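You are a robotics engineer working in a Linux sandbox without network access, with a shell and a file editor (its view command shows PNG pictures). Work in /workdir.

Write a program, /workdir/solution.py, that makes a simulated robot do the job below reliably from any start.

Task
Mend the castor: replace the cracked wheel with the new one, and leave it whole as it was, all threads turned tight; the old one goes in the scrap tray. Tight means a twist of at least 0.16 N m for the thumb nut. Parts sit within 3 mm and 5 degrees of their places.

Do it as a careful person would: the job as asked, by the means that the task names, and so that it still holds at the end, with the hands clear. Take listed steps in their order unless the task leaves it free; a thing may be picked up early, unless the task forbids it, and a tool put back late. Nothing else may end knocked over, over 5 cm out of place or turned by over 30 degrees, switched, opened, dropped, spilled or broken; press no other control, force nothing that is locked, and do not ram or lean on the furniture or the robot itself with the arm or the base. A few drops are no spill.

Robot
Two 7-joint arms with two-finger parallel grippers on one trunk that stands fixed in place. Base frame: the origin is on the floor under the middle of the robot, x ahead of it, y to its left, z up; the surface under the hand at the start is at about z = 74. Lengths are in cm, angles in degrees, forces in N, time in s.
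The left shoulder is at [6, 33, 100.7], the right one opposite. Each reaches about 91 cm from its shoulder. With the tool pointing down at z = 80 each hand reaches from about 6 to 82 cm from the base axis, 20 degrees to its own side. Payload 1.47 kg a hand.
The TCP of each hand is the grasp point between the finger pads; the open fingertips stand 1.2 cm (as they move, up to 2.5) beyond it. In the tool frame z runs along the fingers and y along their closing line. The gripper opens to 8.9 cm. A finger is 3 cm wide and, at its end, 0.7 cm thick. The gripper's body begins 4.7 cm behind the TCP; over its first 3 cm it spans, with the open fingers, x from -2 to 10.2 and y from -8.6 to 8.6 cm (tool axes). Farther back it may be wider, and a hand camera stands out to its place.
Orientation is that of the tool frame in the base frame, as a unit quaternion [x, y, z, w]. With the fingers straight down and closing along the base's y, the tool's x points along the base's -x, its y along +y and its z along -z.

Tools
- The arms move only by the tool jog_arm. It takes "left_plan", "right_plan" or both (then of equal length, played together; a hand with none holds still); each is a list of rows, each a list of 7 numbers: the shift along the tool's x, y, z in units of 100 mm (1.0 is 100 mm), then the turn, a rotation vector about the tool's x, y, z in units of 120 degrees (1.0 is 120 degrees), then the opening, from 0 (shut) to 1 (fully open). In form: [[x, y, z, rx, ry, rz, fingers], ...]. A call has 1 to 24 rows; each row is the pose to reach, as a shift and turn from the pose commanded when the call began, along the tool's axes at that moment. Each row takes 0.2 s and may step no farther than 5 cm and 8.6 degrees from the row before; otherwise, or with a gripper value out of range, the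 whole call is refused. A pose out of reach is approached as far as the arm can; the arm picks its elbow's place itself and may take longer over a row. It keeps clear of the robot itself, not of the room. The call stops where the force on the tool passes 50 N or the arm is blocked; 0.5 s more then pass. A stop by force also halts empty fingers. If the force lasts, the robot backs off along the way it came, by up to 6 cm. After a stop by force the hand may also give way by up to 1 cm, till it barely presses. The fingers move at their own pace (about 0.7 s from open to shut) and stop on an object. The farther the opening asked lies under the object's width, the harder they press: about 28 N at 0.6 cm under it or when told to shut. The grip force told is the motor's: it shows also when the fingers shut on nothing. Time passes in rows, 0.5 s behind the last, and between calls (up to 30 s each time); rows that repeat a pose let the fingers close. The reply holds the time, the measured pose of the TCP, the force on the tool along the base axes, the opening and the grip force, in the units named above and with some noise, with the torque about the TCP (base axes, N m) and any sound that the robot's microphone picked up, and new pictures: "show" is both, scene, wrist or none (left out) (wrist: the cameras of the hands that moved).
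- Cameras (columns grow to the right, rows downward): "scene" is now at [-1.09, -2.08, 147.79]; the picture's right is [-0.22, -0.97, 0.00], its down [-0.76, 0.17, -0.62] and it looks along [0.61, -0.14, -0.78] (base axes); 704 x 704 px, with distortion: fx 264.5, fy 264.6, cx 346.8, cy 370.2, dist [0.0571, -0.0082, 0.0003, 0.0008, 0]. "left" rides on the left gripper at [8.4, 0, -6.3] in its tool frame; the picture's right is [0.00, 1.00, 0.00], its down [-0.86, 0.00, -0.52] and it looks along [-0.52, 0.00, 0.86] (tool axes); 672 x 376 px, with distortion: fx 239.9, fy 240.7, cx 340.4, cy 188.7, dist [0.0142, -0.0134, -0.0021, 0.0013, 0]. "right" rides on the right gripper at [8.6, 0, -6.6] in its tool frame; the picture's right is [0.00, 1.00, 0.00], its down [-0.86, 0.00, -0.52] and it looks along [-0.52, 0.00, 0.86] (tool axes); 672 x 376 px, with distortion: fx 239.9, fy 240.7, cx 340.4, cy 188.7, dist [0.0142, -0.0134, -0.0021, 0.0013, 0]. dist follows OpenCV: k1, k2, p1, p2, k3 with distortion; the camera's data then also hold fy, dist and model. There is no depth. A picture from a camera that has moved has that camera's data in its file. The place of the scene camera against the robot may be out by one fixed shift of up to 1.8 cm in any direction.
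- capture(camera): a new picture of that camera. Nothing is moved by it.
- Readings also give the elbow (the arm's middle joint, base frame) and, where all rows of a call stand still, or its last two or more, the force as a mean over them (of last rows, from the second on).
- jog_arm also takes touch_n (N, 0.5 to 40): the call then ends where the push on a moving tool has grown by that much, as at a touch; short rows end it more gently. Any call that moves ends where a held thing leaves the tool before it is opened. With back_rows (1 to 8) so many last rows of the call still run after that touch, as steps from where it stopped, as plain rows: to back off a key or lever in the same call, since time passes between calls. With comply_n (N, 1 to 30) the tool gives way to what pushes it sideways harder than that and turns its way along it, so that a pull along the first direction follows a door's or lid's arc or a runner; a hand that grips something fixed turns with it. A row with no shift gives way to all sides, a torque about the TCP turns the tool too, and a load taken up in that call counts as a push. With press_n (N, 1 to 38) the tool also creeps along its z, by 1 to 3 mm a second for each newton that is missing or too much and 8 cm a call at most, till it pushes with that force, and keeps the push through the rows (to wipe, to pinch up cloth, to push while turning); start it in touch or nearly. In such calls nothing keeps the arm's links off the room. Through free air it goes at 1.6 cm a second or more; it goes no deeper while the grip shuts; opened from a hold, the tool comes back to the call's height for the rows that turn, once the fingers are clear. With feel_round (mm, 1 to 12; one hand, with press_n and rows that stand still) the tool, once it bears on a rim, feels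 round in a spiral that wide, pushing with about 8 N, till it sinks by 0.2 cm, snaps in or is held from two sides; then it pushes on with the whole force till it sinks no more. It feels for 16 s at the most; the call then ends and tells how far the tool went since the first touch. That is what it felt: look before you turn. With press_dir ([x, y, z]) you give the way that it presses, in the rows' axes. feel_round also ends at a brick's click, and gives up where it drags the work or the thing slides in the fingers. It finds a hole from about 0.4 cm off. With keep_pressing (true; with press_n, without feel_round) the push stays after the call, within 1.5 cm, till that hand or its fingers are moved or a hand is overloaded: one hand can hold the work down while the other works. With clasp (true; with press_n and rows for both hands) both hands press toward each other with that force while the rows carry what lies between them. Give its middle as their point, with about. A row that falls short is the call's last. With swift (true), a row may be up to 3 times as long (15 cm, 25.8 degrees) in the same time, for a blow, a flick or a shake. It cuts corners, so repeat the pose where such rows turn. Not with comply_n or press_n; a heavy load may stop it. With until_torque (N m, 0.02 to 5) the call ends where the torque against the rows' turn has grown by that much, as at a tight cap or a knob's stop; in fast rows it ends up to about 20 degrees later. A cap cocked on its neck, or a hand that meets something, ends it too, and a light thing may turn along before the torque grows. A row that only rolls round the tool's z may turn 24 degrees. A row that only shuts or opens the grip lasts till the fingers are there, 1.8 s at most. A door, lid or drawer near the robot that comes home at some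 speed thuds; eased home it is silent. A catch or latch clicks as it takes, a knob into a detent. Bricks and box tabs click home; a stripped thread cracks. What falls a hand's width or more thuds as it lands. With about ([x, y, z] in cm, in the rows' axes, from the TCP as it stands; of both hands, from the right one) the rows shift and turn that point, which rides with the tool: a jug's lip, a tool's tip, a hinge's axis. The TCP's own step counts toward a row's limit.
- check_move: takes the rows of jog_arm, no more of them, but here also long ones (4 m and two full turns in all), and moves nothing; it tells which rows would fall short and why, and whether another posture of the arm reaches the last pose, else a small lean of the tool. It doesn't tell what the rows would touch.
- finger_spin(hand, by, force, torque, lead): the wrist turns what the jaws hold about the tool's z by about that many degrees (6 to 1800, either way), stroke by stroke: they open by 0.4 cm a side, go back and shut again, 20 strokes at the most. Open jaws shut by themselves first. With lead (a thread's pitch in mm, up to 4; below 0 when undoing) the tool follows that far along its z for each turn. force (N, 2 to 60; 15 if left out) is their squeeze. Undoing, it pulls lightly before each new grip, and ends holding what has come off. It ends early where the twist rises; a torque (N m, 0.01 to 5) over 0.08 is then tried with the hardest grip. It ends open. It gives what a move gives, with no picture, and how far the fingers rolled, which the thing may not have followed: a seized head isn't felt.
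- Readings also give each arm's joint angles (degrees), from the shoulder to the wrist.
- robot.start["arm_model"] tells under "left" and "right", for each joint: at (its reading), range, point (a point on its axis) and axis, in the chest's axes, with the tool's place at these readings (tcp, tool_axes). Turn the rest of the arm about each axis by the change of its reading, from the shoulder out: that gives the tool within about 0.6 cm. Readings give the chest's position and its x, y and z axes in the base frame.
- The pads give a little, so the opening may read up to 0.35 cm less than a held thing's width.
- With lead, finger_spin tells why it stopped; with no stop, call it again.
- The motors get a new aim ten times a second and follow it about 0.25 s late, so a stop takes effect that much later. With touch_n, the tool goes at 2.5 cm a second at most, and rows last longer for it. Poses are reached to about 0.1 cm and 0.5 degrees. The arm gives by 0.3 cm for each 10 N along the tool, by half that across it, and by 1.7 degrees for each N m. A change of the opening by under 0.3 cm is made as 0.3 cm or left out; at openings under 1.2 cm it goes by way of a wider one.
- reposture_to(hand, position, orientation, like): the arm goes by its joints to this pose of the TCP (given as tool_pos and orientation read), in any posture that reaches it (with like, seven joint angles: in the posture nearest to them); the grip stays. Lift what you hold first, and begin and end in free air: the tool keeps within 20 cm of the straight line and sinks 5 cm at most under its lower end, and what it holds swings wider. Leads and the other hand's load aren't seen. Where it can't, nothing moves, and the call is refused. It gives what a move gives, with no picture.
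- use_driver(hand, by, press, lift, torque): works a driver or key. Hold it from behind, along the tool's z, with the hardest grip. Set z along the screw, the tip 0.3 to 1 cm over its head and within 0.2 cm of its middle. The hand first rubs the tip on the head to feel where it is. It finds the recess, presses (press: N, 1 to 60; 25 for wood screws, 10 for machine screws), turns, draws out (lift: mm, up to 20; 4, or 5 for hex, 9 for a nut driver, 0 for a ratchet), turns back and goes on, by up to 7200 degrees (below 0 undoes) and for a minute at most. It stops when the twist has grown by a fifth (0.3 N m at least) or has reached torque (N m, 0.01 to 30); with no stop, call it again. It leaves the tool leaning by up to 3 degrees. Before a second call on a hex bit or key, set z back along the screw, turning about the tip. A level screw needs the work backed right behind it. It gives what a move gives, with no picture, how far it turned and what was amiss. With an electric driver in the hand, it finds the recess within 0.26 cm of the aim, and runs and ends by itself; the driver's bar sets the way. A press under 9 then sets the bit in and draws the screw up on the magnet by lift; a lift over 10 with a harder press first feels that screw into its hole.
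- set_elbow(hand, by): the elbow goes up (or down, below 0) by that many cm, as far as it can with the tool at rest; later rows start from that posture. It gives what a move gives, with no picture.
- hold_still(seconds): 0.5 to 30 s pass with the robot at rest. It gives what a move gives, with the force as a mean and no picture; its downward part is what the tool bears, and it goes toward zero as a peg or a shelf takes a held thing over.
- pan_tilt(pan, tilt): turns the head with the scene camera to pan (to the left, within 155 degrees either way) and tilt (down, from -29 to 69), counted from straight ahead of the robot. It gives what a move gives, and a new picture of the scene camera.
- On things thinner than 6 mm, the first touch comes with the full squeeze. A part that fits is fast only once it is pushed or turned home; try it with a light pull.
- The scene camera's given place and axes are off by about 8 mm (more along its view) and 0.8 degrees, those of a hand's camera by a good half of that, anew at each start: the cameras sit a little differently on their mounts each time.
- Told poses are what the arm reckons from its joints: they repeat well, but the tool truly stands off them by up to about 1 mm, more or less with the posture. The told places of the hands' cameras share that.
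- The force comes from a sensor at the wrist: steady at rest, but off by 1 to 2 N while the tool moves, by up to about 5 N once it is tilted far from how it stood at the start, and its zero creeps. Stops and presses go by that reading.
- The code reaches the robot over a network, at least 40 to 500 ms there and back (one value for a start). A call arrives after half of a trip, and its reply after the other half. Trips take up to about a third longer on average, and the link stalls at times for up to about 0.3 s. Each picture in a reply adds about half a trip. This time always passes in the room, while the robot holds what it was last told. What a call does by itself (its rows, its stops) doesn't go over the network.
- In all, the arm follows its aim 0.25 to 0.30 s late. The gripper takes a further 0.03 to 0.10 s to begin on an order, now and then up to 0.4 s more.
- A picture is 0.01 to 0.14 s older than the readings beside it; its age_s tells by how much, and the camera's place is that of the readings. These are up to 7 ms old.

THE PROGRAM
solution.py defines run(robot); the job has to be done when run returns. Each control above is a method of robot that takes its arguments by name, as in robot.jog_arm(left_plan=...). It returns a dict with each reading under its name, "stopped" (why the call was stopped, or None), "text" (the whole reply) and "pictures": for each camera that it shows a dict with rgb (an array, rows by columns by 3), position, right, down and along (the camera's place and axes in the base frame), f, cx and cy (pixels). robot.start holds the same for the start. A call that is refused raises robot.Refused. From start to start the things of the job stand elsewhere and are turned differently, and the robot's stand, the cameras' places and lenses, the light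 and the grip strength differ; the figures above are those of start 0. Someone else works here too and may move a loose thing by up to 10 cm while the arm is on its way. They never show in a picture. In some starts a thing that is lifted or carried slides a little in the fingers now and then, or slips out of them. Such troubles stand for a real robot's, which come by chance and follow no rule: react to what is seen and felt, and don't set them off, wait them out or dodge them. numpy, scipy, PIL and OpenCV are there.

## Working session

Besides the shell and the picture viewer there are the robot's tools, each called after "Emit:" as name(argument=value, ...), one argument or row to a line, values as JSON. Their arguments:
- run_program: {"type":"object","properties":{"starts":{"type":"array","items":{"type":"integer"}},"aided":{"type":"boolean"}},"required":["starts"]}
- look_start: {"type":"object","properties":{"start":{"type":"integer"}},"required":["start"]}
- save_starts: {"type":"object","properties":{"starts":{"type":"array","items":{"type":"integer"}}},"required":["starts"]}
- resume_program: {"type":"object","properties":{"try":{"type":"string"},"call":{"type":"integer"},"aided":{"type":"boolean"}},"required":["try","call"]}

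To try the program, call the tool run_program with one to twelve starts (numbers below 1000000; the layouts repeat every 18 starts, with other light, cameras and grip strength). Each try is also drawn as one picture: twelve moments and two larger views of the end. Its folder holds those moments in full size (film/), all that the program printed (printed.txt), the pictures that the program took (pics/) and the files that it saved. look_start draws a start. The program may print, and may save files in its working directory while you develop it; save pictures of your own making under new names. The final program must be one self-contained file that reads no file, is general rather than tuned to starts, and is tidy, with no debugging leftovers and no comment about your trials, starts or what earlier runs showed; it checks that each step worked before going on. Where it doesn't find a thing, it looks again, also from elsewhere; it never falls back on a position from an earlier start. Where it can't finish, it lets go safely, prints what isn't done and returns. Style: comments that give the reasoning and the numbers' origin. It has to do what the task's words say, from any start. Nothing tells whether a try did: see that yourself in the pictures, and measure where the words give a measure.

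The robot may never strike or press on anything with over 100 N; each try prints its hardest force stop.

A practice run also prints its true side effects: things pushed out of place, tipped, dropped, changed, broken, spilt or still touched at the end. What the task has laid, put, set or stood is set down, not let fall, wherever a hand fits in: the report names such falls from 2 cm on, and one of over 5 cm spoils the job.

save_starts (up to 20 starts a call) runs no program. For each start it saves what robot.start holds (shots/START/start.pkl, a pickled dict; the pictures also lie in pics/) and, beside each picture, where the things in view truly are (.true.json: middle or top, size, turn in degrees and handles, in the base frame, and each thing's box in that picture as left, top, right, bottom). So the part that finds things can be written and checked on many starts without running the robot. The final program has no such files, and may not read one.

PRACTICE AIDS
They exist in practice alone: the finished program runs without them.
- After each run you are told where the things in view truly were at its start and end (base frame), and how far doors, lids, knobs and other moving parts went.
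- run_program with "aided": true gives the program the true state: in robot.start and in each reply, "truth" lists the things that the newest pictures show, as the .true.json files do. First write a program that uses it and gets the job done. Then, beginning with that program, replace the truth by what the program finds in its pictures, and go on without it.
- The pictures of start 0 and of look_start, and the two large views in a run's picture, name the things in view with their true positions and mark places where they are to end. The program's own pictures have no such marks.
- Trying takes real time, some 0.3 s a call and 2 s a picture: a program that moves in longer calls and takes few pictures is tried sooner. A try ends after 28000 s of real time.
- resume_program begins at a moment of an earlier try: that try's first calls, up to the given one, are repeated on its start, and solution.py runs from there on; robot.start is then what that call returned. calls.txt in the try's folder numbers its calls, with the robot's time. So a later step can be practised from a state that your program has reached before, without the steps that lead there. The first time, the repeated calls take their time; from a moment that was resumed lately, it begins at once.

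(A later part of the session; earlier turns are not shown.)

```bash
cd /workdir; cat dev/p1_vision.py
```

```text
"""Mend the castor: strip the axle, scrap the cracked wheel, and build it up again.

From the bottom up the axle carries a spacer (which stays), the wheel, a brass
collar, a blue thumb nut and a red push-on cap, as the leaflet shows.  Every part
is found by fitting its outline to the pictures of the hand cameras, which are
first calibrated on the work itself.  Lengths are in cm, angles in degrees.
"""
from contextlib import suppress
from dataclasses import dataclass
from itertools import product

import cv2
import numpy as np
from scipy.ndimage import gaussian_filter1d, map_coordinates
from scipy.optimize import least_squares
from scipy.spatial.transform import Rotation

UP = np.array([0.0, 0.0, 1.0])
TABLE = 74.0  # The task's rough figure; a touch on the cap replaces it.


class Snag(Exception):
    """A step didn't work out; the state is looked at afresh and the step redone."""


class Lost(Exception):
    """A part can't be found anywhere, so the job can't be finished."""


def unit(v):
    return np.asarray(v, float) / np.linalg.norm(v)


def turn(axis, degrees):
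    return Rotation.from_rotvec(unit(axis) * degrees, degrees=True)


def heading(v):
    return np.degrees(np.arctan2(v[1], v[0]))


def apart(a, b):
    """The distance of two points seen from above."""
    return float(np.hypot(a[0] - b[0], a[1] - b[1]))


def at_height(point, z):
    return np.array([point[0], point[1], z], float)


@dataclass
class Pose:
    """A thing's middle and its rotation; the thing's own z is its axis."""
    at: np.ndarray
    rot: Rotation = Rotation.identity()

    @property
    def axis(self):
        return self.rot.apply(UP)

    @property
    def tilt(self):
        return float(np.degrees(np.arccos(np.clip(self.axis[2], -1, 1))))

    def place(self, points):
        return points @ self.rot.as_matrix().T + self.at


# ---------------------------------------------------------------------- pictures

class View:
    """A picture, balanced so that the table is neutral grey, and its camera."""

    def __init__(self, picture, origin=None, mount=np.zeros(6)):
        rgb = picture["rgb"].astype(np.float32)
        few = rgb[::4, ::4].reshape(-1, 3)
        high = few.max(1)
        grey = few[(few.min(1) > 0.7 * high) & (high > 50) & (high < 240)]
        self.rgb = rgb * (120 / np.median(grey, axis=0)) if len(grey) else rgb
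        self.origin = np.array(picture["position"] if origin is None else origin, float)
        self.told_axes = Rotation.from_matrix(
            np.column_stack([picture["right"], picture["down"], picture["along"]]))
        self.focal = np.array([picture["f"], picture.get("fy", picture["f"])])
        self.middle = np.array([picture["cx"], picture["cy"]])
        self.dist = np.array(picture.get("dist", np.zeros(5)), float)
        self.set_mount(mount)

    def set_mount(self, mount):
        """mount: the lens's offset from the origin, then its twist, in camera axes."""
        self.at = self.origin + self.told_axes.apply(mount[:3])
        self.axes = (self.told_axes * Rotation.from_rotvec(mount[3:], degrees=True)).as_matrix()

    def project(self, points):
        local = (points - self.at) @ self.axes
        depth = np.maximum(local[..., 2], 1e-3)
        x, y = local[..., 0] / depth, local[..., 1] / depth
        k1, k2, p1, p2, k3 = self.dist
        r2 = np.minimum(x * x + y * y, 4.0)  # The lens model folds back beyond the corners.
        gain = 1 + r2 * (k1 + r2 * (k2 + r2 * k3))
        u = x * gain + 2 * p1 * x * y + p2 * (r2 + 2 * x * x)
        v = y * gain + 2 * p2 * x * y + p1 * (r2 + 2 * y * y)
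        return np.stack([u, v], -1) * self.focal + self.middle

    def ray(self, pixel):
        seen = (np.array(pixel, float) - self.middle) / self.focal
        x, y = cv2.undistortPoints(seen.reshape(1, 1, 2), np.eye(3), self.dist)[0, 0]
        return self.axes @ unit([x, y, 1.0])

    def colours(self, pixels):
        """The colours at these pixels; NaN outside the picture."""
        where = [pixels[..., 1], pixels[..., 0]]
        return np.stack([map_coordinates(self.rgb[..., c], where, order=1, cval=np.nan)
                         for c in range(3)], -1)

    def plan(self, grid, z):
        """The picture as seen from straight above, for things at height z."""
        return self.colours(self.project(grid.points(z)))


class Grid:
    """A rectangle of the table top, in square cells."""

    def __init__(self, low, high, cell):
        self.cell = cell
        self.x, self.y = np.meshgrid(np.arange(low[0], high[0], cell),
                                     np.arange(low[1], high[1], cell), indexing="ij")

    def points(self, z):
        return np.dstack([self.x, self.y, np.full_like(self.x, z)])

    def away(self, point):
        return np.hypot(self.x - point[0], self.y - point[1])

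    def best(self, score, z):
        cell = np.unravel_index(np.argmax(score), score.shape)
        return np.array([self.x[cell], self.y[cell], z]), float(score[cell])


def tint(strong, weak, ratio):
    """How far one channel outweighs another; from 1 on a pixel has the colour.  Ratios
    hold in the fingers' shadow too, and the added 8 keeps the grain of black out."""
    return np.log((strong + 8) / (weak + 8)) / np.log(ratio)


def red(c):
    return tint(c[..., 0], np.maximum(c[..., 2], 2 * c[..., 1] - c[..., 2]), 1.5)


def blue(c):
    return tint(c[..., 2], c[..., 0], 1.45)


def brass(c):
    return tint(c[..., 1], c[..., 2], 1.9)  # Brass has 2.3 or more, the wooden base 1.6.


def bare(c):
    """The table top, in light or in soft shadow."""
    low, high = c.min(-1), c.max(-1)
    return (low > 0.85 * high) & (low > 65) & (high < 175)


# ------------------------------------------------------------------------ shapes

def circle(radius, z, count=40):
    angle = np.arange(count) * 2 * np.pi / count
    return np.column_stack([radius * np.cos(angle), radius * np.sin(angle), np.full(count, z)])


def find_edges(view, pixels, normals, width, suits):
    """Search up to width px along each normal for the sharpest change of colour
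    that suits(colour 2 px inside, colour 2 px outside).  Gives places and hits."""
    along = np.arange(-width - 2.5, width + 2.6, 0.5)
    line = view.colours(pixels[:, None] + normals[:, None] * along[:, None])
    line = gaussian_filter1d(line, 1.0, axis=1, mode="nearest")
    change = np.linalg.norm(line[:, 5:-3] - line[:, 3:-5], axis=2)
    before, here, after = change[:, :-2], change[:, 1:-1], change[:, 2:]
    peak = (here >= before) & (here >= after) & (here > 4)
    score = np.where(peak & suits(line[:, 1:-9], line[:, 9:-1]), here, 0)
    best = np.arange(len(pixels)), score.argmax(1)
    # The top of the parabola through the peak gives a tenth of a pixel.
    bend = np.minimum(before[best] - 2 * here[best] + after[best], -1e-6)
    shift = along[5:-5][best[1]] + 0.25 * (before[best] - after[best]) / bend
    return pixels + normals * shift[:, None], score[best] > 0


class Solid:
    """A convex thing of one colour, known by its outline."""

    def __init__(self, corners, hue):
        self.corners, self.hue = np.vstack(corners), hue

    def marks(self, view, pose, width):
        """Points of the outline (own axes), where they show, normals, and hits."""
        pixels = view.project(pose.place(self.corners))
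        hull = cv2.convexHull(pixels.astype(np.float32), returnPoints=False)[:, 0]
        start, end = hull, np.roll(hull, -1)
        sides = pixels[end] - pixels[start]
        lengths = np.maximum(np.linalg.norm(sides, axis=1), 1e-9)
        run = np.cumsum(lengths)
        count = int(np.clip(run[-1] / 2, 24, 160))
        way = (np.arange(count) + 0.5) * run[-1] / count
        side = np.searchsorted(run, way)
        rest = ((run[side] - way) / lengths[side])[:, None]
        points = self.corners[start[side]] * rest + self.corners[end[side]] * (1 - rest)
        normals = sides[side][:, ::-1] * [1, -1] / lengths[side][:, None]
        seen, hit = find_edges(view, view.project(pose.place(points)), normals, width, self.edge)
        return points, seen, normals, hit

    def edge(self, inner, outer):
        return (self.hue(inner) > 0.7) & (self.hue(outer) < np.minimum(1, self.hue(inner) - 0.4))


class Wheel:
    """A wheel, known by the circle where tyre and black rim meet, and by the steel
    bearing in its black hub.  The figures are from calibrated close-ups."""
    RIM, BEARING, TOP = 6.03, 1.33, 1.88

    def __init__(self, bearing=True):
        self.circles = [(circle(self.RIM, self.TOP, 120), self.tyre_edge)]
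        if bearing:
            self.circles.append((circle(self.BEARING, self.TOP, 40), self.bearing_edge))

    @staticmethod
    def tyre_edge(inner, outer):
        return ((outer[..., 0] > 1.8 * inner[..., 0] + 10) & (inner.max(-1) < 85)
                & (outer[..., 0] > 0.9 * outer[..., 2]) & (outer[..., 1] > 0.7 * outer[..., 0]))

    @staticmethod
    def bearing_edge(inner, outer):
        return inner.min(-1) > 1.3 * outer.max(-1) + 3

    def marks(self, view, pose, width):
        found = []
        for points, suits in self.circles:
            pixels = view.project(pose.place(points))
            ahead = np.roll(pixels, -1, 0) - np.roll(pixels, 1, 0)
            normals = ahead[:, ::-1] * [1, -1] / (np.linalg.norm(ahead, axis=1)[:, None] + 1e-9)
            normals *= np.sign(((pixels - pixels.mean(0)) * normals).sum())
            seen, hit = find_edges(view, pixels, normals, width, suits)
            found.append((points, seen, normals, hit))
        return [np.concatenate(column) for column in zip(*found)]


def fit(views, model, start, spread, widths=(10, 5, 2.5, 2)):
    """Adjust the numbers x, from start, till the shapes that model(x) lists as
    (shape, pose) lie on their edges in all views.  spread tells how far off each
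    number may be at the start.  Gives x and the share of the outlines that agree
    to about a pixel."""
    start = np.array(start, float)

    def misses(x, marks):
        poses = [pose for _, pose in model(x)]
        return np.concatenate([
            ((view.project(poses[k].place(points[hit])) - seen[hit]) * normals[hit]).sum(1)
            for view, k, (points, seen, normals, hit) in marks])

    def costs(x, marks, scale):
        """Stray edges count for little (Cauchy's loss); what was known counts in full."""
        miss = misses(x, marks) / scale
        return np.append(np.sign(miss) * scale * np.sqrt(np.log1p(miss ** 2)), (x - start) / spread)

    x = start
    for width in widths:
        marks = [(view, k, shape.marks(view, pose, width))
                 for k, (shape, pose) in enumerate(model(x)) for view in views]
        x = least_squares(costs, x, args=(marks, max(0.5, width / 4)), max_nfev=15).x
    total = sum(len(mark[0]) for _, _, mark in marks)
    return x, float(np.exp(-0.5 * misses(x, marks) ** 2).sum() / total)


def fit_pose(views, shape, guess, shift, lean, widths=(10, 5, 2.5, 2)):
    """Fit one thing near a guess; shift (x, y, z) and lean tell what is uncertain."""
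    def pose(x):
        return Pose(guess.at + x[:3], Rotation.from_rotvec([*x[3:], 0], degrees=True) * guess.rot)

    x, share = fit(views, lambda x: [(shape, pose(x))], np.zeros(5), [*shift, lean, lean], widths)
    return pose(x), share


@dataclass(eq=False)
class Part:
    name: str
    shape: object
    width: float   # Where the fingers take it.
    half: float    # Half its height.
    seat: float    # Its middle over the table when it is fitted.
    radius: float  # Its size on the table.
    tips: float    # The fingertips' place along its axis, from its middle.

    @property
    def lies(self):
        """The ways in which a small part may come to rest."""
        sides = [turn(UP, yaw) * turn([0, 1, 0], 90) for yaw in range(0, 360 if self is CAP else 180, 45)]
        return [Rotation.identity(), *sides] + [turn([0, 1, 0], 180)] * (self is CAP)


# Sizes are measured in close-ups and by touch.  Small parts are taken with the tips
# 1.5 mm over their underside; wheels by the hub, 1.5 mm over the spokes.
CAP = Part("cap", Solid([circle(1.04, -0.9), circle(1.04, 0.57), circle(0.84, 0.75),
                         circle(0.42, 0.88)], red), 2.07, 0.9, 12.5, 1.05, -0.75)
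NUT = Part("thumb nut", Solid([circle(1.84, -0.67), circle(1.84, 0.67)], blue),
           3.6, 0.7, 10.4, 1.85, -0.55)
COLLAR = Part("collar", Solid([circle(1.4, -0.55), circle(1.4, 0.55)], brass),
              2.8, 0.55, 9.15, 1.4, -0.4)
OLD = Part("cracked wheel", Wheel(), 3.6, 1.9, 6.7, 8.0, 0.8)
NEW = Part("new wheel", Wheel(), 3.6, 1.9, 6.7, 8.0, 0.8)
COVERED_WHEEL = Wheel(bearing=False)
AXLE_TOP = 12.6  # Over the table.
PITCH = 1.5      # mm; the nut rises by this much for each turn.


def rounded_square(half, z, corner=1.2):
    arc = circle(corner, z, 16)
    arc[:, :2] += np.sign(arc[:, :2].round(6)) * (half - corner)
    return arc


TRAY_HALF, TRAY_RIM, TRAY_FLOOR = 10.25, 3.0, 0.4
TRAY = Solid([rounded_square(TRAY_HALF, TRAY_RIM), rounded_square(TRAY_HALF - 0.3, 0.0)], red)


# ------------------------------------------------------------ rough search for things

RING_CONTRAST = 0.3  # The right wheel scores 0.5 or more, anything else under 0.25.


def spot_wheel(view, grid, z, part):
    """The best match for a ring of this wheel's tyre round a dark rim, topped at z."""
    plan = np.nan_to_num(view.plan(grid, z)).astype(np.float32)
    light = np.log(plan[..., 0] + 20)
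    warmth = (plan[..., 0] - plan[..., 2]) / (plan[..., 0] + 20)

    def round_about(layer, radius):
        return np.array([cv2.warpAffine(layer, np.array([[1, 0, -y], [0, 1, -x]]), layer.shape[::-1],
                                        borderMode=cv2.BORDER_REPLICATE)
                         for x, y, _ in circle(radius / grid.cell, 0, 16)])

    # The lower quartile round the ring forgives a finger in the way, but not a mere arc.
    contrast = np.quantile(round_about(light, 6.6) - round_about(light, 5.4), 0.25, axis=0)
    tan = np.median(round_about(warmth, 6.7), axis=0) > 0.15
    return grid.best(np.where(tan == (part is OLD), contrast, 0), z - part.half)


def spot_tray(view, grid, table):
    """The square of the tray's size that covers most red and least bare table."""
    plan = view.plan(grid, table + TRAY_RIM)
    votes = (red(plan) > 1).astype(np.float32) - bare(plan)
    size = int(3 * TRAY_HALF / grid.cell) | 1
    found = []
    for yaw in range(0, 90, 6):
        corners = turn(UP, yaw).apply(rounded_square(TRAY_HALF, 0))[:, 1::-1] / grid.cell + size // 2
        mask = cv2.fillConvexPoly(np.zeros((size, size), np.float32), corners.round().astype(np.int32), 1)
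        score = cv2.filter2D(votes, -1, mask / mask.sum(), borderType=cv2.BORDER_CONSTANT)
        middle, share = grid.best(score, table)
        found.append((Pose(middle, turn(UP, yaw)), share))
    return max(found, key=lambda pair: pair[1])


def fit_tray(views, guess, widths):
    def pose(x):
        return Pose(guess.at + [x[0], x[1], 0], turn(UP, x[2]) * guess.rot)

    x, share = fit(views, lambda x: [(TRAY, pose(x))], np.zeros(3), [3, 3, 10], widths)
    return pose(x), share


def spot_blobs(view, part):
    """Patches of a small part's colour, each as a ray and the distance at which the
    part would look that large."""
    mask = (part.shape.hue(view.rgb) > 1).astype(np.uint8)
    mask = cv2.morphologyEx(mask, cv2.MORPH_OPEN, np.ones((2, 2)))
    area = 2.2 * part.radius * (part.radius + part.half)  # Its outline, seen aslant.
    blobs = []
    for contour in cv2.findContours(mask, cv2.RETR_EXTERNAL, cv2.CHAIN_APPROX_NONE)[0]:
        hull = cv2.convexHull(contour)
        moments = cv2.moments(hull)
        if moments["m00"] >= 4:
            ray = view.ray(np.array([moments["m10"], moments["m01"]]) / moments["m00"] - 0.5)
            pixels = moments["m00"] + cv2.arcLength(hull, True) / 2
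            slant = ray @ view.axes[:, 2]
            blobs.append((ray, view.focal[0] * np.sqrt(area / (pixels * slant ** 3))))
    return blobs


def cross_blobs(views, part):
    """The points where such rays of two views meet, at about the right distance."""
    a, b = views
    points = []
    for (ray_a, size_a), (ray_b, size_b) in product(spot_blobs(a, part), spot_blobs(b, part)):
        ranges = np.linalg.lstsq(np.column_stack([ray_a, -ray_b]), b.at - a.at, rcond=None)[0]
        ends = np.array([a.at + ranges[0] * ray_a, b.at + ranges[1] * ray_b])
        if np.linalg.norm(ends[0] - ends[1]) < 0.8 and all(abs(ranges / [size_a, size_b] - 1) < 0.45):
            points.append(ends.mean(0))
    return points
```

```bash
cd /workdir; grep -nE '^(SEEN|CAL|HOLD|!!)' runs/015_start1/log.txt | cut -c1-200 | head -90
```

```text
28:CAL left [-0.6, -3.81, -10.78, -0.28, 0.51, 0.38] table 74.00 axle [66.05, 10.0, 80.67]
38:CAL left [-0.61, -3.82, -10.77, -0.28, 0.53, 0.38] table 73.96 axle [66.05, 10.0, 80.67]
54:CAL right [0.05, -4.13, -10.54, -0.2, -0.45, 0.39] table 73.96 axle [66.01, 9.99, 80.67]
80:HOLD 38 cap ok=True  hold [-0.04, 1.79, -0.12] est Pose([49.06, 22.08, 90.92],tilt 0.2) err [0.06, -0.02, 0.02] true tilt 0
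123:HOLD 61 thumb nut ok=True  hold [-0.14, 1.98, -1.97] est Pose([43.03, 26.1, 90.82],tilt 1.6) err [0.03, 0.1, -0.08] true tilt 0
158:HOLD 79 collar ok=True  hold [-0.04, 2.08, -0.32] est Pose([43.59, 17.06, 90.68],tilt 0.1) err [-0.01, 0.06, -0.02] true tilt 0
199:HOLD 96 cracked wheel ok=True  hold [-0.05, 3.28, -0.16] est Pose([44.07, -0.0, 89.44],tilt 0.1) err [0.07, -0.0, -0.06] true tilt 0
249:SEEN 116 cracked wheel Pose([44.01, -0.07, 75.86],tilt 0.0) share 0.90 err [-0.09, 0.03, -0.04] true [44.1, -0.1, 75.9] tilt 0
265:HOLD 122 cracked wheel ok=True fresh hold [-0.09, 3.27, -0.26] est Pose([44.02, -0.08, 75.86],tilt 0.0) err [-0.08, 0.02, -0.04] true tilt 0
276:HOLD 127 cracked wheel ok=True  hold [-0.04, 3.2, 0.08] est Pose([65.73, -26.1, 89.63],tilt 0.2) err [-0.07, -0.0, 0.03] true tilt 0
296:SEEN 139 cracked wheel Pose([65.83, -26.09, 76.24],tilt 1.1) share 0.84 err [-0.07, 0.11, -0.06] true [65.9, -26.2, 76.3] tilt 0
322:SEEN 148 new wheel Pose([67.79, 34.43, 75.86],tilt 0.0) share 0.88 err [0.09, 0.03, -0.04] true [67.7, 34.4, 75.9] tilt 0
338:HOLD 154 new wheel ok=True fresh hold [-0.03, 3.32, -0.0] est Pose([67.85, 34.43, 75.86],tilt 0.0) err [0.05, 0.03, -0.04] true tilt 0
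349:HOLD 159 new wheel ok=True  hold [0.05, 3.28, -0.03] est Pose([65.98, 9.94, 89.43],tilt 0.4) err [-0.02, 0.04, 0.03] true tilt 1
354:HOLD 161 new wheel ok=True  hold [0.05, 3.28, -0.03] est Pose([66.02, 10.02, 89.07],tilt 0.3) err [0.02, 0.02, 0.07] true tilt 0
360:HOLD 164 new wheel ok=True  hold [0.06, 3.28, -0.03] est Pose([66.0, 9.96, 87.9],tilt 0.1) err [-0.0, 0.06, 0.0] true tilt 1
379:SEEN 175 new wheel Pose([66.05, 10.0, 80.53],tilt 0.0) share 0.83 err [0.05, -0.0, -0.17] true [66.0, 10.0, 80.7] tilt 0
402:SEEN 183 collar Pose([43.55, 17.05, 74.51],tilt 0.0) share 0.90 err [0.05, 0.05, 0.01] true [43.5, 17.0, 74.5] tilt 0
419:HOLD 190 collar ok=True fresh hold [-0.06, 2.12, 0.22] est Pose([43.61, 17.07, 74.51],tilt 0.1) err [0.11, 0.07, -0.09] true tilt 0
429:HOLD 195 collar ok=True  hold [-0.03, 2.12, 0.22] est Pose([65.98, 10.04, 90.61],tilt 0.4) err [0.08, 0.04, -0.09] true tilt 1
434:HOLD 197 collar ok=True  hold [-0.05, 2.12, 0.22] est Pose([66.12, 10.05, 87.77],tilt 0.4) err [0.02, 0.05, -0.03] true tilt 0
440:HOLD 200 collar ok=True  hold [-0.05, 2.12, 0.22] est Pose([66.08, 9.98, 86.6],tilt 0.2) err [0.08, 0.08, -0.1] true tilt 0
458:SEEN 211 collar Pose([66.05, 10.0, 83.11],tilt 0.0) share 0.73 err [0.05, -0.0, 0.01] true [66.0, 10.0, 83.1] tilt 0
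481:SEEN 219 thumb nut Pose([43.08, 25.88, 74.66],tilt 0.0) share 0.91 err [0.08, -0.02, -0.04] true [43.0, 25.9, 74.7] tilt 0
498:HOLD 226 thumb nut ok=True fresh hold [-0.02, 1.95, 0.07] est Pose([43.14, 25.87, 74.66],tilt 0.1) err [0.04, 0.07, -0.04] true tilt 0
508:HOLD 231 thumb nut ok=True  hold [0.01, 1.95, 0.07] est Pose([65.98, 10.01, 90.84],tilt 0.2) err [-0.02, 0.01, -0.06] true tilt 0
513:HOLD 233 thumb nut ok=True  hold [-0.01, 1.95, 0.07] est Pose([66.07, 10.01, 87.99],tilt 0.2) err [0.07, 0.01, -0.01] true tilt 0
519:HOLD 236 thumb nut ok=True  hold [-0.02, 1.95, 0.07] est Pose([66.08, 10.02, 86.74],tilt 0.2) err [0.08, 0.02, -0.06] true tilt 0
537:SEEN 247 thumb nut Pose([66.05, 10.0, 85.33],tilt 0.0) share 0.61 err [0.05, -0.0, 0.03] true [66.0, 10.0, 85.3] tilt 0
566:SEEN 262 thumb nut Pose([66.05, 10.0, 84.45],tilt 0.0) share 0.52 err [0.05, -0.0, 0.05] true [66.0, 10.0, 84.4] tilt 0
588:SEEN 270 cap Pose([49.11, 22.01, 74.38],tilt 177.6) share 0.97 err [0.11, 0.01, -0.52] true [49.0, 22.0, 74.9] tilt 0
598:!! 273 t=856.1 SNAG in reach_for: the left hand didn't get to [59. 33. 83.]
616:SEEN 282 cap Pose([49.13, 22.02, 74.37],tilt 177.1) share 0.96 err [0.13, 0.02, -0.53] true [49.0, 22.0, 74.9] tilt 0
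631:SEEN 286 cap Pose([49.12, 22.02, 74.37],tilt 177.3) share 0.97 err [0.12, 0.02, -0.53] true [49.0, 22.0, 74.9] tilt 0
640:!! 288 t=884.7 SNAG in reach_for: the left hand didn't get to [62. 30. 93.]
658:SEEN 297 cap Pose([49.13, 22.01, 74.37],tilt 177.7) share 0.96 err [0.13, 0.01, -0.53] true [49.0, 22.0, 74.9] tilt 0
673:SEEN 301 cap Pose([49.13, 22.02, 74.35],tilt 177.3) share 0.95 err [0.13, 0.02, -0.55] true [49.0, 22.0, 74.9] tilt 0
682:!! 303 t=913.3 SNAG in reach_for: the left hand didn't get to [62. 30. 93.]
700:SEEN 312 cap Pose([49.12, 22.01, 74.36],tilt 176.8) share 0.96 err [0.12, 0.01, -0.54] true [49.0, 22.0, 74.9] tilt 0
715:SEEN 316 cap Pose([49.13, 22.02, 74.34],tilt 177.6) share 0.97 err [0.13, 0.02, -0.56] true [49.0, 22.0, 74.9] tilt 0
728:!! 322 t=952.2 SNAG in reach_for: the fingers met something on their way to the cap
748:SEEN 333 cap Pose([49.11, 22.0, 74.39],tilt 177.3) share 0.96 err [0.11, -0.0, -0.51] true [49.0, 22.0, 74.9] tilt 0
763:SEEN 337 cap Pose([49.1, 21.98, 74.42],tilt 177.3) share 0.95 err [0.1, -0.02, -0.48] true [49.0, 22.0, 74.9] tilt 0
776:!! 343 t=1000.4 SNAG in reach_for: the fingers met something on their way to the cap
796:SEEN 354 cap Pose([49.08, 21.97, 74.86],tilt 0.0) share 0.96 err [0.08, -0.03, -0.04] true [49.0, 22.0, 74.9] tilt 0
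811:SEEN 358 cap Pose([49.11, 22.0, 74.39],tilt 177.8) share 0.96 err [0.11, -0.0, -0.51] true [49.0, 22.0, 74.9] tilt 0
824:!! 364 t=1047.4 SNAG in reach_for: the fingers met something on their way to the cap
844:SEEN 375 cap Pose([49.13, 21.99, 74.4],tilt 177.1) share 0.95 err [0.13, -0.01, -0.5] true [49.0, 22.0, 74.9] tilt 0
859:SEEN 379 cap Pose([49.11, 22.0, 74.38],tilt 177.6) share 0.95 err [0.11, 0.0, -0.52] true [49.0, 22.0, 74.9] tilt 0
872:!! 385 t=1094.4 SNAG in reach_for: the fingers met something on their way to the cap
892:SEEN 396 cap Pose([49.14, 22.0, 74.38],tilt 177.6) share 0.96 err [0.14, 0.0, -0.52] true [49.0, 22.0, 74.9] tilt 0
907:SEEN 400 cap Pose([49.11, 22.01, 74.39],tilt 177.5) share 0.96 err [0.11, 0.01, -0.51] true [49.0, 22.0, 74.9] tilt 0
916:!! 402 t=1131.4 SNAG in reach_for: the left hand didn't get to [62. 30. 93.]
934:SEEN 411 cap Pose([49.12, 22.02, 74.35],tilt 177.6) share 0.96 err [0.12, 0.02, -0.55] true [49.0, 22.0, 74.9] tilt 0
949:SEEN 415 cap Pose([49.13, 22.01, 74.35],tilt 177.8) share 0.96 err [0.13, 0.01, -0.55] true [49.0, 22.0, 74.9] tilt 0
962:!! 421 t=1169.8 SNAG in reach_for: the fingers met something on their way to the cap
982:SEEN 432 cap Pose([49.14, 22.01, 74.36],tilt 177.4) share 0.96 err [0.14, 0.01, -0.54] true [49.0, 22.0, 74.9] tilt 0
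997:SEEN 436 cap Pose([49.12, 21.98, 74.41],tilt 177.4) share 0.97 err [0.12, -0.02, -0.49] true [49.0, 22.0, 74.9] tilt 0
1010:!! 442 t=1218.3 SNAG in reach_for: the fingers met something on their way to the cap
1030:SEEN 453 cap Pose([49.12, 22.03, 74.34],tilt 177.8) share 0.96 err [0.12, 0.03, -0.56] true [49.0, 22.0, 74.9] tilt 0
1045:SEEN 457 cap Pose([49.09, 21.97, 74.86],tilt 0.0) share 0.96 err [0.09, -0.03, -0.04] true [49.0, 22.0, 74.9] tilt 0
1062:HOLD 464 cap ok=True fresh hold [0.01, 1.77, -0.0] est Pose([49.13, 21.97, 74.86],tilt 0.0) err [0.03, 0.07, -0.04] true tilt 0
1072:HOLD 469 cap ok=True  hold [0.03, 1.77, -0.0] est Pose([66.08, 9.96, 91.05],tilt 0.2) err [0.08, 0.06, -0.05] true tilt 0
1077:HOLD 471 cap ok=True  hold [0.02, 1.77, -0.0] est Pose([66.04, 10.02, 88.11],tilt 0.3) err [0.04, 0.02, -0.09] true tilt 0
1083:HOLD 474 cap ok=True  hold [0.01, 1.77, -0.0] est Pose([66.05, 9.97, 86.95],tilt 0.2) err [0.05, 0.07, -0.05] true tilt 0
1100:SEEN 484 cap Pose([66.05, 10.0, 86.6],tilt 0.0) share 0.78 err [0.05, -0.0, -0.0] true [66.0, 10.0, 86.6] tilt 0
1122:!! 496 t=1315.0 SNAG in feel_cap: the left hand didn't get to [66. 10. 91.]
1141:SEEN 506 cap Pose([66.07, 9.96, 86.26],tilt 179.2) share 0.75 err [0.07, -0.04, -0.34] true [66.0, 10.0, 86.6] tilt 0
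1163:!! 518 t=1353.9 SNAG in feel_cap: the left hand didn't get to [66. 10. 91.]
1182:SEEN 528 cap Pose([66.06, 9.96, 86.28],tilt 178.4) share 0.80 err [0.06, -0.04, -0.32] true [66.0, 10.0, 86.6] tilt 0
1204:!! 540 t=1392.9 SNAG in feel_cap: the left hand didn't get to [66. 10. 91.]
1223:SEEN 550 cap Pose([66.06, 9.96, 86.27],tilt 179.0) share 0.81 err [0.06, -0.04, -0.33] true [66.0, 10.0, 86.6] tilt 0
1245:!! 562 t=1432.0 SNAG in feel_cap: the left hand didn't get to [66. 10. 91.]
1264:SEEN 572 cap Pose([66.05, 10.0, 86.6],tilt 0.0) share 0.80 err [0.05, -0.0, 0.0] true [66.0, 10.0, 86.6] tilt 0
1286:!! 584 t=1471.2 SNAG in feel_cap: the left hand didn't get to [66. 10. 91.]
1305:SEEN 594 cap Pose([66.05, 10.0, 86.64],tilt 0.0) share 0.79 err [0.05, -0.0, 0.04] true [66.0, 10.0, 86.6] tilt 0
1327:!! 606 t=1510.3 SNAG in feel_cap: the left hand didn't get to [66. 10. 91.]
1346:SEEN 616 cap Pose([66.05, 9.94, 86.28],tilt 178.9) share 0.79 err [0.05, -0.06, -0.32] true [66.0, 10.0, 86.6] tilt 0
1368:!! 628 t=1548.1 SNAG in feel_cap: the left hand didn't get to [66. 10. 91.]
1387:SEEN 638 cap Pose([66.05, 10.0, 86.61],tilt 0.0) share 0.79 err [0.05, -0.0, 0.01] true [66.0, 10.0, 86.6] tilt 0
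1409:!! 650 t=1586.2 SNAG in feel_cap: the left hand didn't get to [66. 10. 91.]
1428:SEEN 660 cap Pose([66.06, 9.93, 86.28],tilt 178.9) share 0.81 err [0.06, -0.07, -0.32] true [66.0, 10.0, 86.6] tilt 0
1450:!! 672 t=1625.3 SNAG in feel_cap: the left hand didn't get to [66. 10. 91.]
1469:SEEN 682 cap Pose([66.05, 10.0, 86.62],tilt 0.0) share 0.79 err [0.05, -0.0, 0.02] true [66.0, 10.0, 86.6] tilt 0
1491:!! 694 t=1662.2 SNAG in feel_cap: the left hand didn't get to [66. 10. 91.]
1510:SEEN 704 cap Pose([66.05, 9.96, 86.26],tilt 179.1) share 0.81 err [0.05, -0.04, -0.34] true [66.0, 10.0, 86.6] tilt 0
1532:!! 716 t=1699.7 SNAG in feel_cap: the left hand didn't get to [66. 10. 91.]
1551:SEEN 726 cap Pose([66.05, 9.94, 86.29],tilt 178.8) share 0.78 err [0.05, -0.06, -0.31] true [66.0, 10.0, 86.6] tilt 0
1573:!! 738 t=1739.0 SNAG in feel_cap: the left hand didn't get to [66. 10. 91.]
1592:SEEN 748 cap Pose([66.05, 10.0, 86.6],tilt 0.0) share 0.81 err [0.05, -0.0, 0.0] true [66.0, 10.0, 86.6] tilt 0
```

```bash
cd /workdir; sed -n 1084,1130p runs/015_start1/log.txt | cut -c1-330; echo ....; sed -n 589,600p runs/015_start1/log.txt | cut -c1-420;  echo ....; sed -n 716,730p runs/015_start1/log.txt | cut -c1-420
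```

```text
  475 1282.2 jog_arm l {'press_n': 8} p[66.09, 9.99, 88.31] F[-1.6, 1.0, 7.7] w2.07 g28.2 J[9, 40, 17, 76, -12, 66, -84] 
  476 1283.2 jog_arm l  p[66.08, 10.0, 88.32] F[-0.3, 0.0, 3.8] w2.07 g27.6 J[9, 40, 17, 76, -12, 66, -84] 
> let_go(left)
  477 1285.0 jog_arm l  p[66.07, 10.01, 88.33] F[0.1, -0.1, 0.1] w3.85 g0.1 J[9, 40, 17, 76, -12, 66, -84] ['heard: snap']
  478 1286.1 jog_arm l  p[66.03, 10.01, 90.05] F[0.0, 0.0, -0.4] w3.85 g0.0 J[9, 39, 17, 75, -11, 68, -84] 
  479 1287.1 jog_arm l  p[65.94, 10.05, 92.51] F[0.3, -0.5, -0.2] w3.85 g0.1 J[9, 38, 18, 72, -11, 72, -84] 
> find(cap, left)
> locate(left, cap, [66.08, 9.98, 86.55])
  480 1288.6 jog_arm l  p[65.95, 10.05, 92.52] F[0.2, -0.8, -0.2] w8.88 g0.0 J[9, 38, 18, 72, -11, 72, -84] 
  481 1291.0 jog_arm l  p[66.07, 9.99, 89.34] F[0.1, -0.6, -0.2] w8.88 g0.0 J[3, 41, 27, 75, -19, 68, -135] 
  482 1291.8 jog_arm l {'show': 'wrist'} p[66.08, 10.0, 89.34] F[-0.1, -0.3, -0.1] w8.88 g0.0 J[3, 41, 27, 75, -18, 68, -135] 
      T new wheel [66.0, 10.0, 80.7] 0; brass col [66.0, 10.0, 83.1] 0; thumb nut [66.0, 10.0, 84.4] 0; axle cap [66.0, 10.0, 86.6] 0; cracked w [65.9, -26.2, 76.3] 0
< spot = ([65.79, 9.93, 86.85], [62.46, -3.93, 86.96])
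  483 1294.2 jog_arm l  p[65.79, 9.98, 89.42] F[0.1, -0.3, -0.1] w8.88 g0.1 J[9, 39, 17, 76, -12, 67, -84] 
  484 1295.2 jog_arm l {'show': 'wrist'} p[65.78, 9.96, 89.39] F[0.3, -0.2, 0.1] w8.88 g0.1 J[9, 39, 17, 76, -12, 67, -84] 
      T new wheel [66.0, 10.0, 80.7] 0; brass col [66.0, 10.0, 83.1] 0; thumb nut [66.0, 10.0, 84.4] 0; axle cap [66.0, 10.0, 86.6] 0; cracked w [65.9, -26.2, 76.3] 0
SEEN 484 cap Pose([66.05, 10.0, 86.6],tilt 0.0) share 0.78 err [0.05, -0.0, -0.0] true [66.0, 10.0, 86.6] tilt 0
< locate = Pose([66.05, 10.0, 86.6],tilt 0.0)
< find = left
> fasten()
> snap_on(left)
> feel_cap()
  485 1297.5 jog_arm l  p[66.02, 10.01, 91.4] F[0.1, -0.2, -0.3] w8.88 g0.1 J[9, 38, 17, 73, -11, 70, -84] 
  486 1299.2 jog_arm l  p[66.03, 10.01, 91.42] F[0.2, -0.2, -0.2] w0.0 g22.5 J[9, 38, 17, 73, -11, 70, -84] 
  487 1302.1 jog_arm l {'touch_n': 3.0} p[66.08, 9.98, 90.05] F[0.3, -0.4, 0.2] w0.0 g22.7 J[9, 39, 17, 74, -12, 68, -84] 
  488 1303.6 jog_arm l {'touch_n': 3.0} p[66.08, 9.99, 90.0] F[0.1, -0.1, 0.8] w0.0 g21.9 J[9, 39, 17, 74, -12, 68, -84] ["stopped in row 4 (left hand): the force on the tool changed by as much as was asked; the commanded pose now lies on the row's line, as far along as the tool got"]
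< feel_cap = 87.50
  489 1305.3 jog_arm l {'press_n': 22} p[66.1, 9.97, 89.97] F[-7.9, 3.7, 21.1] w0.0 g22.5 J[9, 39, 17, 75, -12, 68, -84] 
  490 1306.4 jog_arm l  p[66.08, 9.98, 89.98] F[0.5, -0.5, 9.7] w0.0 g21.7 J[9, 39, 17, 75, -12, 67, -84] 
> feel_cap()
  491 1307.6 jog_arm l  p[65.87, 10.09, 90.56] F[0.1, -0.3, -0.2] w0.0 g22.6 J[9, 38, 18, 75, -12, 69, -84] 
  492 1308.7 jog_arm l  p[65.88, 10.08, 90.55] F[0.4, -0.2, -0.1] w0.0 g22.5 J[9, 38, 18, 75, -12, 69, -84] 
  493 1311.0 jog_arm l {'touch_n': 3.0} p[65.87, 10.05, 89.99] F[-0.2, -0.2, 0.4] w0.0 g22.9 J[9, 39, 17, 75, -12, 68, -84] ["stopped in row 8 (left hand): the force on the tool changed by as much as was asked; the commanded pose now lies on the row's line, as far along as the tool got"]
< feel_cap = 87.49
  494 1312.7 jog_arm l {'press_n': 34} p[65.87, 10.04, 89.95] F[-14.7, 7.2, 32.4] w0.0 g21.7 J[9, 38, 18, 77, -12, 66, -84] 
  495 1313.8 jog_arm l  p[65.85, 10.05, 89.96] F[1.7, -1.0, 13.0] w0.0 g22.2 J[8, 37, 18, 78, -12, 66, -84] 
> feel_cap()
  496 1315.0 jog_arm l  p[65.75, 10.16, 90.16] F[0.3, -0.4, 0.0] w0.0 g22.5 J[9, 38, 18, 76, -12, 68, -84] 
!! 496 t=1315.0 SNAG in feel_cap: the left hand didn't get to [66. 10. 91.]
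> back_off()
  497 1316.3 jog_arm l  p[65.76, 10.16, 90.16] F[0.2, -0.2, -0.2] w1.81 g0.0 J[9, 38, 18, 76, -12, 68, -84] 
  498 1318.4 jog_arm l {'touch_n': 15} p[65.74, 10.2, 92.84] F[0.1, -0.4, -0.1] w1.81 g0.1 J[9, 37, 18, 73, -11, 71, -84] 
  499 1319.5 jog_arm r  p[54.01, -50.0, 105.94] F[0.1, 0.0, -0.9] w8.88 g0.1 J[11, 7, -33, 94, 4, 80, -93] 
> step()
  500 1322.6 jog_arm l  p[53.81, 50.04, 105.96] F[0.1, -0.2, -0.1] w8.88 g0.2 J[-20, 5, 1, 95, 0, 79, -90] 
  501 1323.9 pan_tilt None 
      T new wheel [66.0, 10.0, 80.7] 0; brass col [66.0, 10.0, 83.1] 0; thumb nut [66.0, 10.0, 84.4] 0; axle cap [66.0, 10.0, 86.6] 0; cracked w [65.9, -26.2, 76.3] 0
....
< locate = Pose([49.11, 22.01, 74.38],tilt 177.6)
< find = left
> pick(left, cap, [66.05, 10.0, 80.67])
> plan_grip(left, cap, [66.05, 10.0, 80.67])
< plan_grip = Pose([50.91, 23.86, 76.01],tilt 120.0)
> reach_for(left, cap, Pose([50.91, 23.86, 76.01],tilt 120.0))
  271 851.7 jog_arm l  p[49.05, 22.07, 92.72] F[0.1, -0.2, -0.4] w8.88 g0.0 J[-3, -2, 17, 126, 1, 56, -91] 
  272 855.2 jog_arm l  p[59.21, 32.68, 92.79] F[0.3, -0.2, -0.7] w3.89 g0.0 J[-20, 74, 25, 21, 19, 132, -128] 
  273 856.1 jog_arm l  p[59.21, 32.66, 92.79] F[0.2, -0.3, -0.9] w3.89 g0.0 J[-20, 74, 25, 21, 19, 132, -128] ['left hand out of reach, approached as far as the arm can: row 1 (row 1: the arm is stretched; short by 3.3 cm and 1.0 degrees)']
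!! 273 t=856.1 SNAG in reach_for: the left hand didn't get to [59. 33. 83.]
> back_off()
  274 857.4 jog_arm l  p[59.21, 32.66, 92.8] F[0.4, -0.3, -0.7] w5.7 g0.0 J[-20, 74, 25, 21, 19, 132, -128] 
....
< locate = Pose([49.13, 22.02, 74.34],tilt 177.6)
< find = left
> pick(left, cap, [66.05, 10.0, 80.67])
> plan_grip(left, cap, [66.05, 10.0, 80.67])
< plan_grip = Pose([50.93, 23.87, 75.96],tilt 120.0)
> reach_for(left, cap, Pose([50.93, 23.87, 75.96],tilt 120.0))
  317 939.6 jog_arm l  p[49.02, 22.03, 92.75] F[0.0, -0.5, -0.1] w8.88 g0.1 J[1, -2, 14, 126, 1, 56, -91] 
  318 942.3 jog_arm l  p[59.16, 32.4, 92.73] F[0.2, -0.6, -1.7] w3.89 g0.1 J[-19, 67, 16, 33, 24, 128, -133] ['left hand out of reach, approached as far as the arm can: row 9 (row 9: the arm is stretched; short by 0.3 cm and 1.0 degrees)']
  319 943.8 jog_arm l  p[59.29, 32.44, 82.93] F[0.5, -0.6, -1.2] w3.89 g0.2 J[-18, 76, 16, 31, 21, 122, -138] 
  320 946.9 jog_arm l {'touch_n': 4} p[55.72, 28.76, 80.04] F[0.1, -0.4, -0.8] w3.89 g0.1 J[-19, 61, 15, 65, 22, 105, -144] 
  321 950.0 jog_arm l {'touch_n': 4} p[52.4, 25.35, 77.27] F[0.2, -0.1, -1.0] w3.89 g0.1 J[-17, 55, 13, 80, 24, 95, -148] 
  322 952.2 jog_arm l {'touch_n': 3.0} p[51.48, 24.4, 76.5] F[0.4, -0.4, -0.8] w3.89 g0.1 J[-17, 54, 14, 83, 25, 93, -148] ["stopped in row 8 (left hand): the force on the tool changed by as much as was asked; the commanded pose now lies on the row's line, as far along as the tool got"]
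!! 322 t=952.2 SNAG in reach_for: the fingers met something on their way to the cap
> back_off()
  323 953.5 jog_arm l  p[51.48, 24.41, 76.5] F[0.5, -0.4, -1.1] w5.7 g0.1 J[-17, 54, 14, 83, 25, 93, -148] 
```

```bash
cd /workdir; grep -n "snap\|heard" runs/015_start*/log.txt | cut -c1-260 | head -30; echo; sed -n 26,38p runs/015_start1/log.txt | cut -c1-330; echo; n=$(grep -n "^> thread_on" runs/015_start0/log.txt | tail -1 | cut -d: -f1); sed -n "$n,\$p" runs/015_start0/log.txt | cut -c1-260
```

```text
runs/015_start0/log.txt:70:  35 71.6 jog_arm r {'touch_n': 20} p[66.06, -5.03, 90.17] F[0.0, -0.2, 0.2] w2.07 g27.7 J[13, 44, 20, 66, -14, 72, -83] ['heard: pop']
runs/015_start0/log.txt:597:> snap_on(right)
runs/015_start0/log.txt:604:  283 839.0 jog_arm r {'press_n': 22} p[66.11, -4.96, 89.84] F[-8.2, -5.7, 21.8] w0.0 g22.3 J[16, 43, 15, 67, -11, 70, -84] ['heard: snap']
runs/015_start1/log.txt:70:  35 75.9 jog_arm l {'touch_n': 20} p[66.04, 9.98, 90.28] F[0.2, 0.0, 0.0] w2.07 g27.7 J[8, 39, 19, 74, -12, 69, -83] ['heard: pop']
runs/015_start1/log.txt:1087:  477 1285.0 jog_arm l  p[66.07, 10.01, 88.33] F[0.1, -0.1, 0.1] w3.85 g0.1 J[9, 40, 17, 76, -12, 66, -84] ['heard: snap']
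runs/015_start1/log.txt:1104:> snap_on(left)
runs/015_start1/log.txt:1145:> snap_on(left)
runs/015_start1/log.txt:1186:> snap_on(left)
runs/015_start1/log.txt:1227:> snap_on(left)
runs/015_start1/log.txt:1268:> snap_on(left)
runs/015_start1/log.txt:1309:> snap_on(left)
runs/015_start1/log.txt:1350:> snap_on(left)
runs/015_start1/log.txt:1391:> snap_on(left)
runs/015_start1/log.txt:1432:> snap_on(left)
runs/015_start1/log.txt:1473:> snap_on(left)
runs/015_start1/log.txt:1514:> snap_on(left)
runs/015_start1/log.txt:1555:> snap_on(left)
runs/015_start1/log.txt:1596:> snap_on(left)
runs/015_start1/log.txt:1637:> snap_on(left)
runs/015_start1/log.txt:1678:> snap_on(left)
runs/015_start1/log.txt:1719:> snap_on(left)
runs/015_start1/log.txt:1761:> snap_on(left)
runs/015_start1/log.txt:1802:> snap_on(left)
runs/015_start1/log.txt:1843:> snap_on(left)
runs/015_start1/log.txt:1884:> snap_on(left)
runs/015_start1/log.txt:1925:> snap_on(left)
runs/015_start1/log.txt:1966:> snap_on(left)

< fit ([-0.6, -3.81, -10.78, -0.28, 0.51, 0.38, 1.0, 0.1, -0.03], 0.70)
< calibrate = [1.0, 0.1, -0.03]
CAL left [-0.6, -3.81, -10.78, -0.28, 0.51, 0.38] table 74.00 axle [66.05, 10.0, 80.67]
> feel_cap()
  14 31.0 jog_arm l  p[66.07, 9.99, 91.42] F[0.1, -0.2, 0.0] w8.88 g0.1 J[8, 39, 19, 73, -12, 70, -84] 
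  15 32.8 jog_arm l  p[66.06, 9.99, 91.4] F[0.2, 0.2, -0.2] w0.0 g22.5 J[8, 39, 19, 73, -12, 70, -84] 
  16 35.7 jog_arm l {'touch_n': 3.0} p[66.03, 9.99, 90.05] F[0.0, 0.2, 0.3] w0.0 g22.8 J[8, 39, 19, 75, -13, 68, -84] 
  17 37.4 jog_arm l {'touch_n': 3.0} p[66.03, 9.99, 89.86] F[-0.1, 0.4, 0.7] w0.0 g22.0 J[8, 39, 19, 75, -13, 68, -84] ["stopped in row 5 (left hand): the force on the tool changed by as much as was asked; the commanded pose now lies on the row's line, as far along as the tool got"]
< feel_cap = 87.36
> calibrate(left, (_, _, _, _), (1, 1, 0.00))
< fit ([-0.61, -3.82, -10.77, -0.28, 0.53, 0.38, 0.0, 0.0, 0.0], 0.70)
< calibrate = [0.0, 0.0, 0.0]
CAL left [-0.61, -3.82, -10.77, -0.28, 0.53, 0.38] table 73.96 axle [66.05, 10.0, 80.67]

> thread_on(right)
  261 805.3 jog_arm r  p[48.92, -16.86, 92.71] F[-0.3, -0.7, 0.1] w2.07 g28.0 J[7, 0, 14, 123, 0, 56, -90] 
  262 807.5 jog_arm r  p[66.09, -5.03, 92.67] F[-0.4, -0.6, 0.0] w2.07 g27.9 J[17, 43, 14, 62, -10, 76, -85] 
  263 808.3 jog_arm r {'show': 'wrist'} p[66.08, -5.05, 92.67] F[-0.3, -0.6, 0.0] w2.07 g27.9 J[17, 43, 14, 62, -10, 76, -85] 
      T new wheel [66.1, -5.0, 80.7] 0; brass col [66.0, -5.0, 83.1] 0; thumb nut [66.0, -5.0, 84.4] 0; axle cap [66.1, -5.0, 91.0] 1; cracked w [65.8, -37.1, 76.3] 0
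< fit ([0.0, 1.75, -1.92], 0.59)
HOLD 263 cap ok=True  hold [0.0, 1.75, -0.09] est Pose([66.08, -5.05, 90.92],tilt 0.3) err [-0.02, -0.05, -0.08] true tilt 1
  264 809.8 jog_arm r  p[65.97, -5.01, 89.8] F[-0.1, -0.6, -0.1] w2.07 g27.8 J[16, 44, 14, 67, -10, 71, -85] 
  265 810.6 jog_arm r {'show': 'wrist'} p[65.97, -5.01, 89.8] F[0.0, -0.6, 0.1] w2.07 g28.2 J[16, 44, 14, 67, -10, 71, -85] 
      T new wheel [66.1, -5.0, 80.7] 0; brass col [66.0, -5.0, 83.1] 0; thumb nut [66.0, -5.0, 84.4] 0; axle cap [66.0, -5.0, 88.1] 0; cracked w [65.8, -37.1, 76.3] 0
< fit ([-0.04, 1.75, -0.46], 0.71)
< fit ([-0.09, 1.81, -1.04], 0.73)
HOLD 265 cap ok=True  hold [-0.09, 1.81, -1.04] est Pose([66.0, -5.09, 87.99],tilt 0.7) err [0.0, -0.09, -0.11] true tilt 0
  266 811.8 jog_arm r  p[66.11, -4.95, 89.65] F[-0.4, -0.5, -0.1] w2.07 g27.4 J[16, 44, 15, 67, -10, 71, -85] 
  267 814.2 jog_arm r {'touch_n': 3.0} p[66.01, -4.99, 88.65] F[0.1, -0.6, 0.0] w2.07 g27.9 J[16, 44, 14, 68, -10, 69, -85] 
  268 815.0 jog_arm r {'show': 'wrist'} p[66.02, -4.99, 88.68] F[0.0, -0.5, 0.1] w2.07 g27.9 J[16, 44, 14, 68, -10, 69, -85] 
      T new wheel [66.1, -5.0, 80.7] 0; brass col [66.0, -5.0, 83.1] 0; thumb nut [66.0, -5.0, 84.4] 0; axle cap [66.0, -5.0, 87.0] 1; cracked w [65.8, -37.1, 76.3] 0
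< fit ([-0.06, 1.81, -2.06], 0.70)
HOLD 268 cap ok=True  hold [-0.06, 1.81, -1.04] est Pose([66.04, -5.02, 86.87],tilt 0.3) err [0.04, -0.02, -0.13] true tilt 1
  269 816.7 jog_arm r {'press_n': 8} p[66.06, -4.98, 88.28] F[-4.5, -3.2, 8.3] w2.07 g27.7 J[16, 44, 14, 68, -10, 68, -85] 
  270 817.7 jog_arm r  p[66.04, -4.99, 88.3] F[-0.8, -1.6, 3.9] w2.07 g28.4 J[16, 44, 14, 69, -10, 68, -85] 
> let_go(right)
  271 819.3 jog_arm r  p[66.03, -5.0, 88.31] F[-0.1, -0.7, 0.1] w3.84 g0.1 J[16, 44, 14, 69, -10, 68, -85] 
  272 820.3 jog_arm r  p[65.97, -5.1, 90.0] F[-0.1, -0.5, -0.3] w3.84 g0.1 J[16, 43, 15, 67, -10, 71, -85] 
  273 821.3 jog_arm r  p[65.99, -5.01, 92.85] F[0.0, -0.6, 0.6] w3.84 g0.1 J[16, 43, 15, 63, -10, 75, -85] 
> find(cap, right)
> locate(right, cap, [66.07, -5.02, 86.49])
  274 822.7 jog_arm r  p[65.98, -5.01, 92.8] F[0.0, -0.7, -0.2] w8.88 g0.1 J[16, 43, 15, 63, -10, 75, -85] 
  275 825.0 jog_arm r  p[66.06, -4.98, 89.43] F[-0.2, -0.5, -0.1] w8.88 g0.0 J[10, 45, 24, 66, -18, 72, -137] 
  276 825.7 jog_arm r {'show': 'wrist'} p[66.06, -4.99, 89.45] F[-0.1, -0.6, 0.0] w8.88 g0.1 J[10, 45, 24, 66, -18, 72, -137] 
      T new wheel [66.1, -5.0, 80.7] 0; brass col [66.0, -5.0, 83.1] 0; thumb nut [66.0, -5.0, 84.4] 0; axle cap [66.0, -5.0, 86.6] 0; cracked w [65.8, -37.1, 76.3] 0
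< spot = ([65.84, -4.97, 86.75])
  277 828.0 jog_arm r  p[65.82, -5.04, 89.47] F[0.0, -0.6, 0.0] w8.88 g0.0 J[16, 43, 15, 68, -11, 70, -85] 
  278 828.8 jog_arm r {'show': 'wrist'} p[65.82, -5.03, 89.46] F[0.1, -0.6, -0.1] w8.88 g0.1 J[16, 43, 15, 68, -11, 70, -85] 
      T new wheel [66.1, -5.0, 80.7] 0; brass col [66.0, -5.0, 83.1] 0; thumb nut [66.0, -5.0, 84.4] 0; axle cap [66.0, -5.0, 86.6] 0; cracked w [65.8, -37.1, 76.3] 0
SEEN 278 cap Pose([66.04, -5.02, 86.26],tilt 179.4) share 0.83 err [0.04, -0.02, -0.34] true [66.0, -5.0, 86.6] tilt 0
< locate = Pose([66.04, -5.02, 86.26],tilt 179.4)
< find = right
> fasten()
> snap_on(right)
> feel_cap()
  279 831.5 jog_arm r  p[66.06, -5.04, 91.44] F[0.0, -0.5, 0.1] w8.88 g0.1 J[16, 43, 15, 65, -11, 73, -85] 
  280 833.1 jog_arm r  p[66.03, -5.04, 91.31] F[0.1, -0.6, 0.2] w0.0 g23.2 J[16, 43, 15, 65, -11, 73, -85] 
  281 835.9 jog_arm r {'touch_n': 3.0} p[66.04, -5.06, 90.0] F[0.0, -0.6, 0.1] w0.0 g22.4 J[16, 43, 15, 67, -11, 71, -84] 
  282 837.3 jog_arm r {'touch_n': 3.0} p[66.05, -5.05, 89.97] F[-0.3, -0.6, 0.8] w0.0 g22.8 J[16, 44, 15, 67, -11, 71, -85] ["stopped in row 4 (right hand): the force on the tool changed by as much as was asked; the commanded pose now lies on the row's line, a
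< feel_cap = 87.47
  283 839.0 jog_arm r {'press_n': 22} p[66.11, -4.96, 89.84] F[-8.2, -5.7, 21.8] w0.0 g22.3 J[16, 43, 15, 67, -11, 70, -84] ['heard: snap']
  284 839.9 jog_arm r  p[66.02, -5.04, 89.85] F[0.3, -0.3, 9.1] w0.0 g22.3 J[16, 43, 15, 68, -11, 70, -84] 
> feel_cap()
  285 840.9 jog_arm r  p[65.78, -5.18, 90.57] F[-0.1, -0.8, 0.1] w0.0 g22.8 J[16, 42, 15, 68, -11, 71, -85] 
  286 841.9 jog_arm r  p[65.78, -5.19, 90.55] F[0.0, -0.8, -0.1] w0.0 g22.9 J[16, 42, 15, 67, -11, 71, -85] 
  287 844.1 jog_arm r {'touch_n': 3.0} p[65.8, -5.18, 89.86] F[-0.2, -0.6, 0.8] w0.0 g22.7 J[16, 43, 15, 68, -11, 70, -84] ["stopped in row 8 (right hand): the force on the tool changed by as much as was asked; the commanded pose now lies on the row's line, as
< feel_cap = 87.36
< step = False
> step()
  288 845.0 jog_arm r  p[65.76, -5.22, 92.89] F[0.1, -0.5, 0.3] w0.0 g22.6 J[16, 42, 15, 65, -11, 74, -85] 
  289 848.5 jog_arm r  p[54.14, -50.07, 106.02] F[-0.1, -0.5, -0.1] w8.88 g0.1 J[-17, 6, -3, 94, 0, 80, -90] 
  290 849.5 pan_tilt None 
      T new wheel [66.1, -5.0, 80.7] 0; brass col [66.0, -5.0, 83.1] 0; thumb nut [66.0, -5.0, 84.4] 0; axle cap [66.0, -5.0, 86.5] 0; cracked w [65.8, -37.1, 76.3] 0
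> fasten()
> still_scrapped()
> spot_tray()
< spot_tray = (Pose([65.8, -37.4, 73.95],tilt 0.0), 0.52)
< fit ([0.3, -0.32, 1.14], 0.87)
< fit_tray = (Pose([66.1, -37.72, 73.95],tilt 0.0), 0.87)
< spot_tray = Pose([66.1, -37.72, 73.95],tilt 0.0)
< spot = ([66.35, -38.04, 75.85])
< still_scrapped = True
< step = True
```

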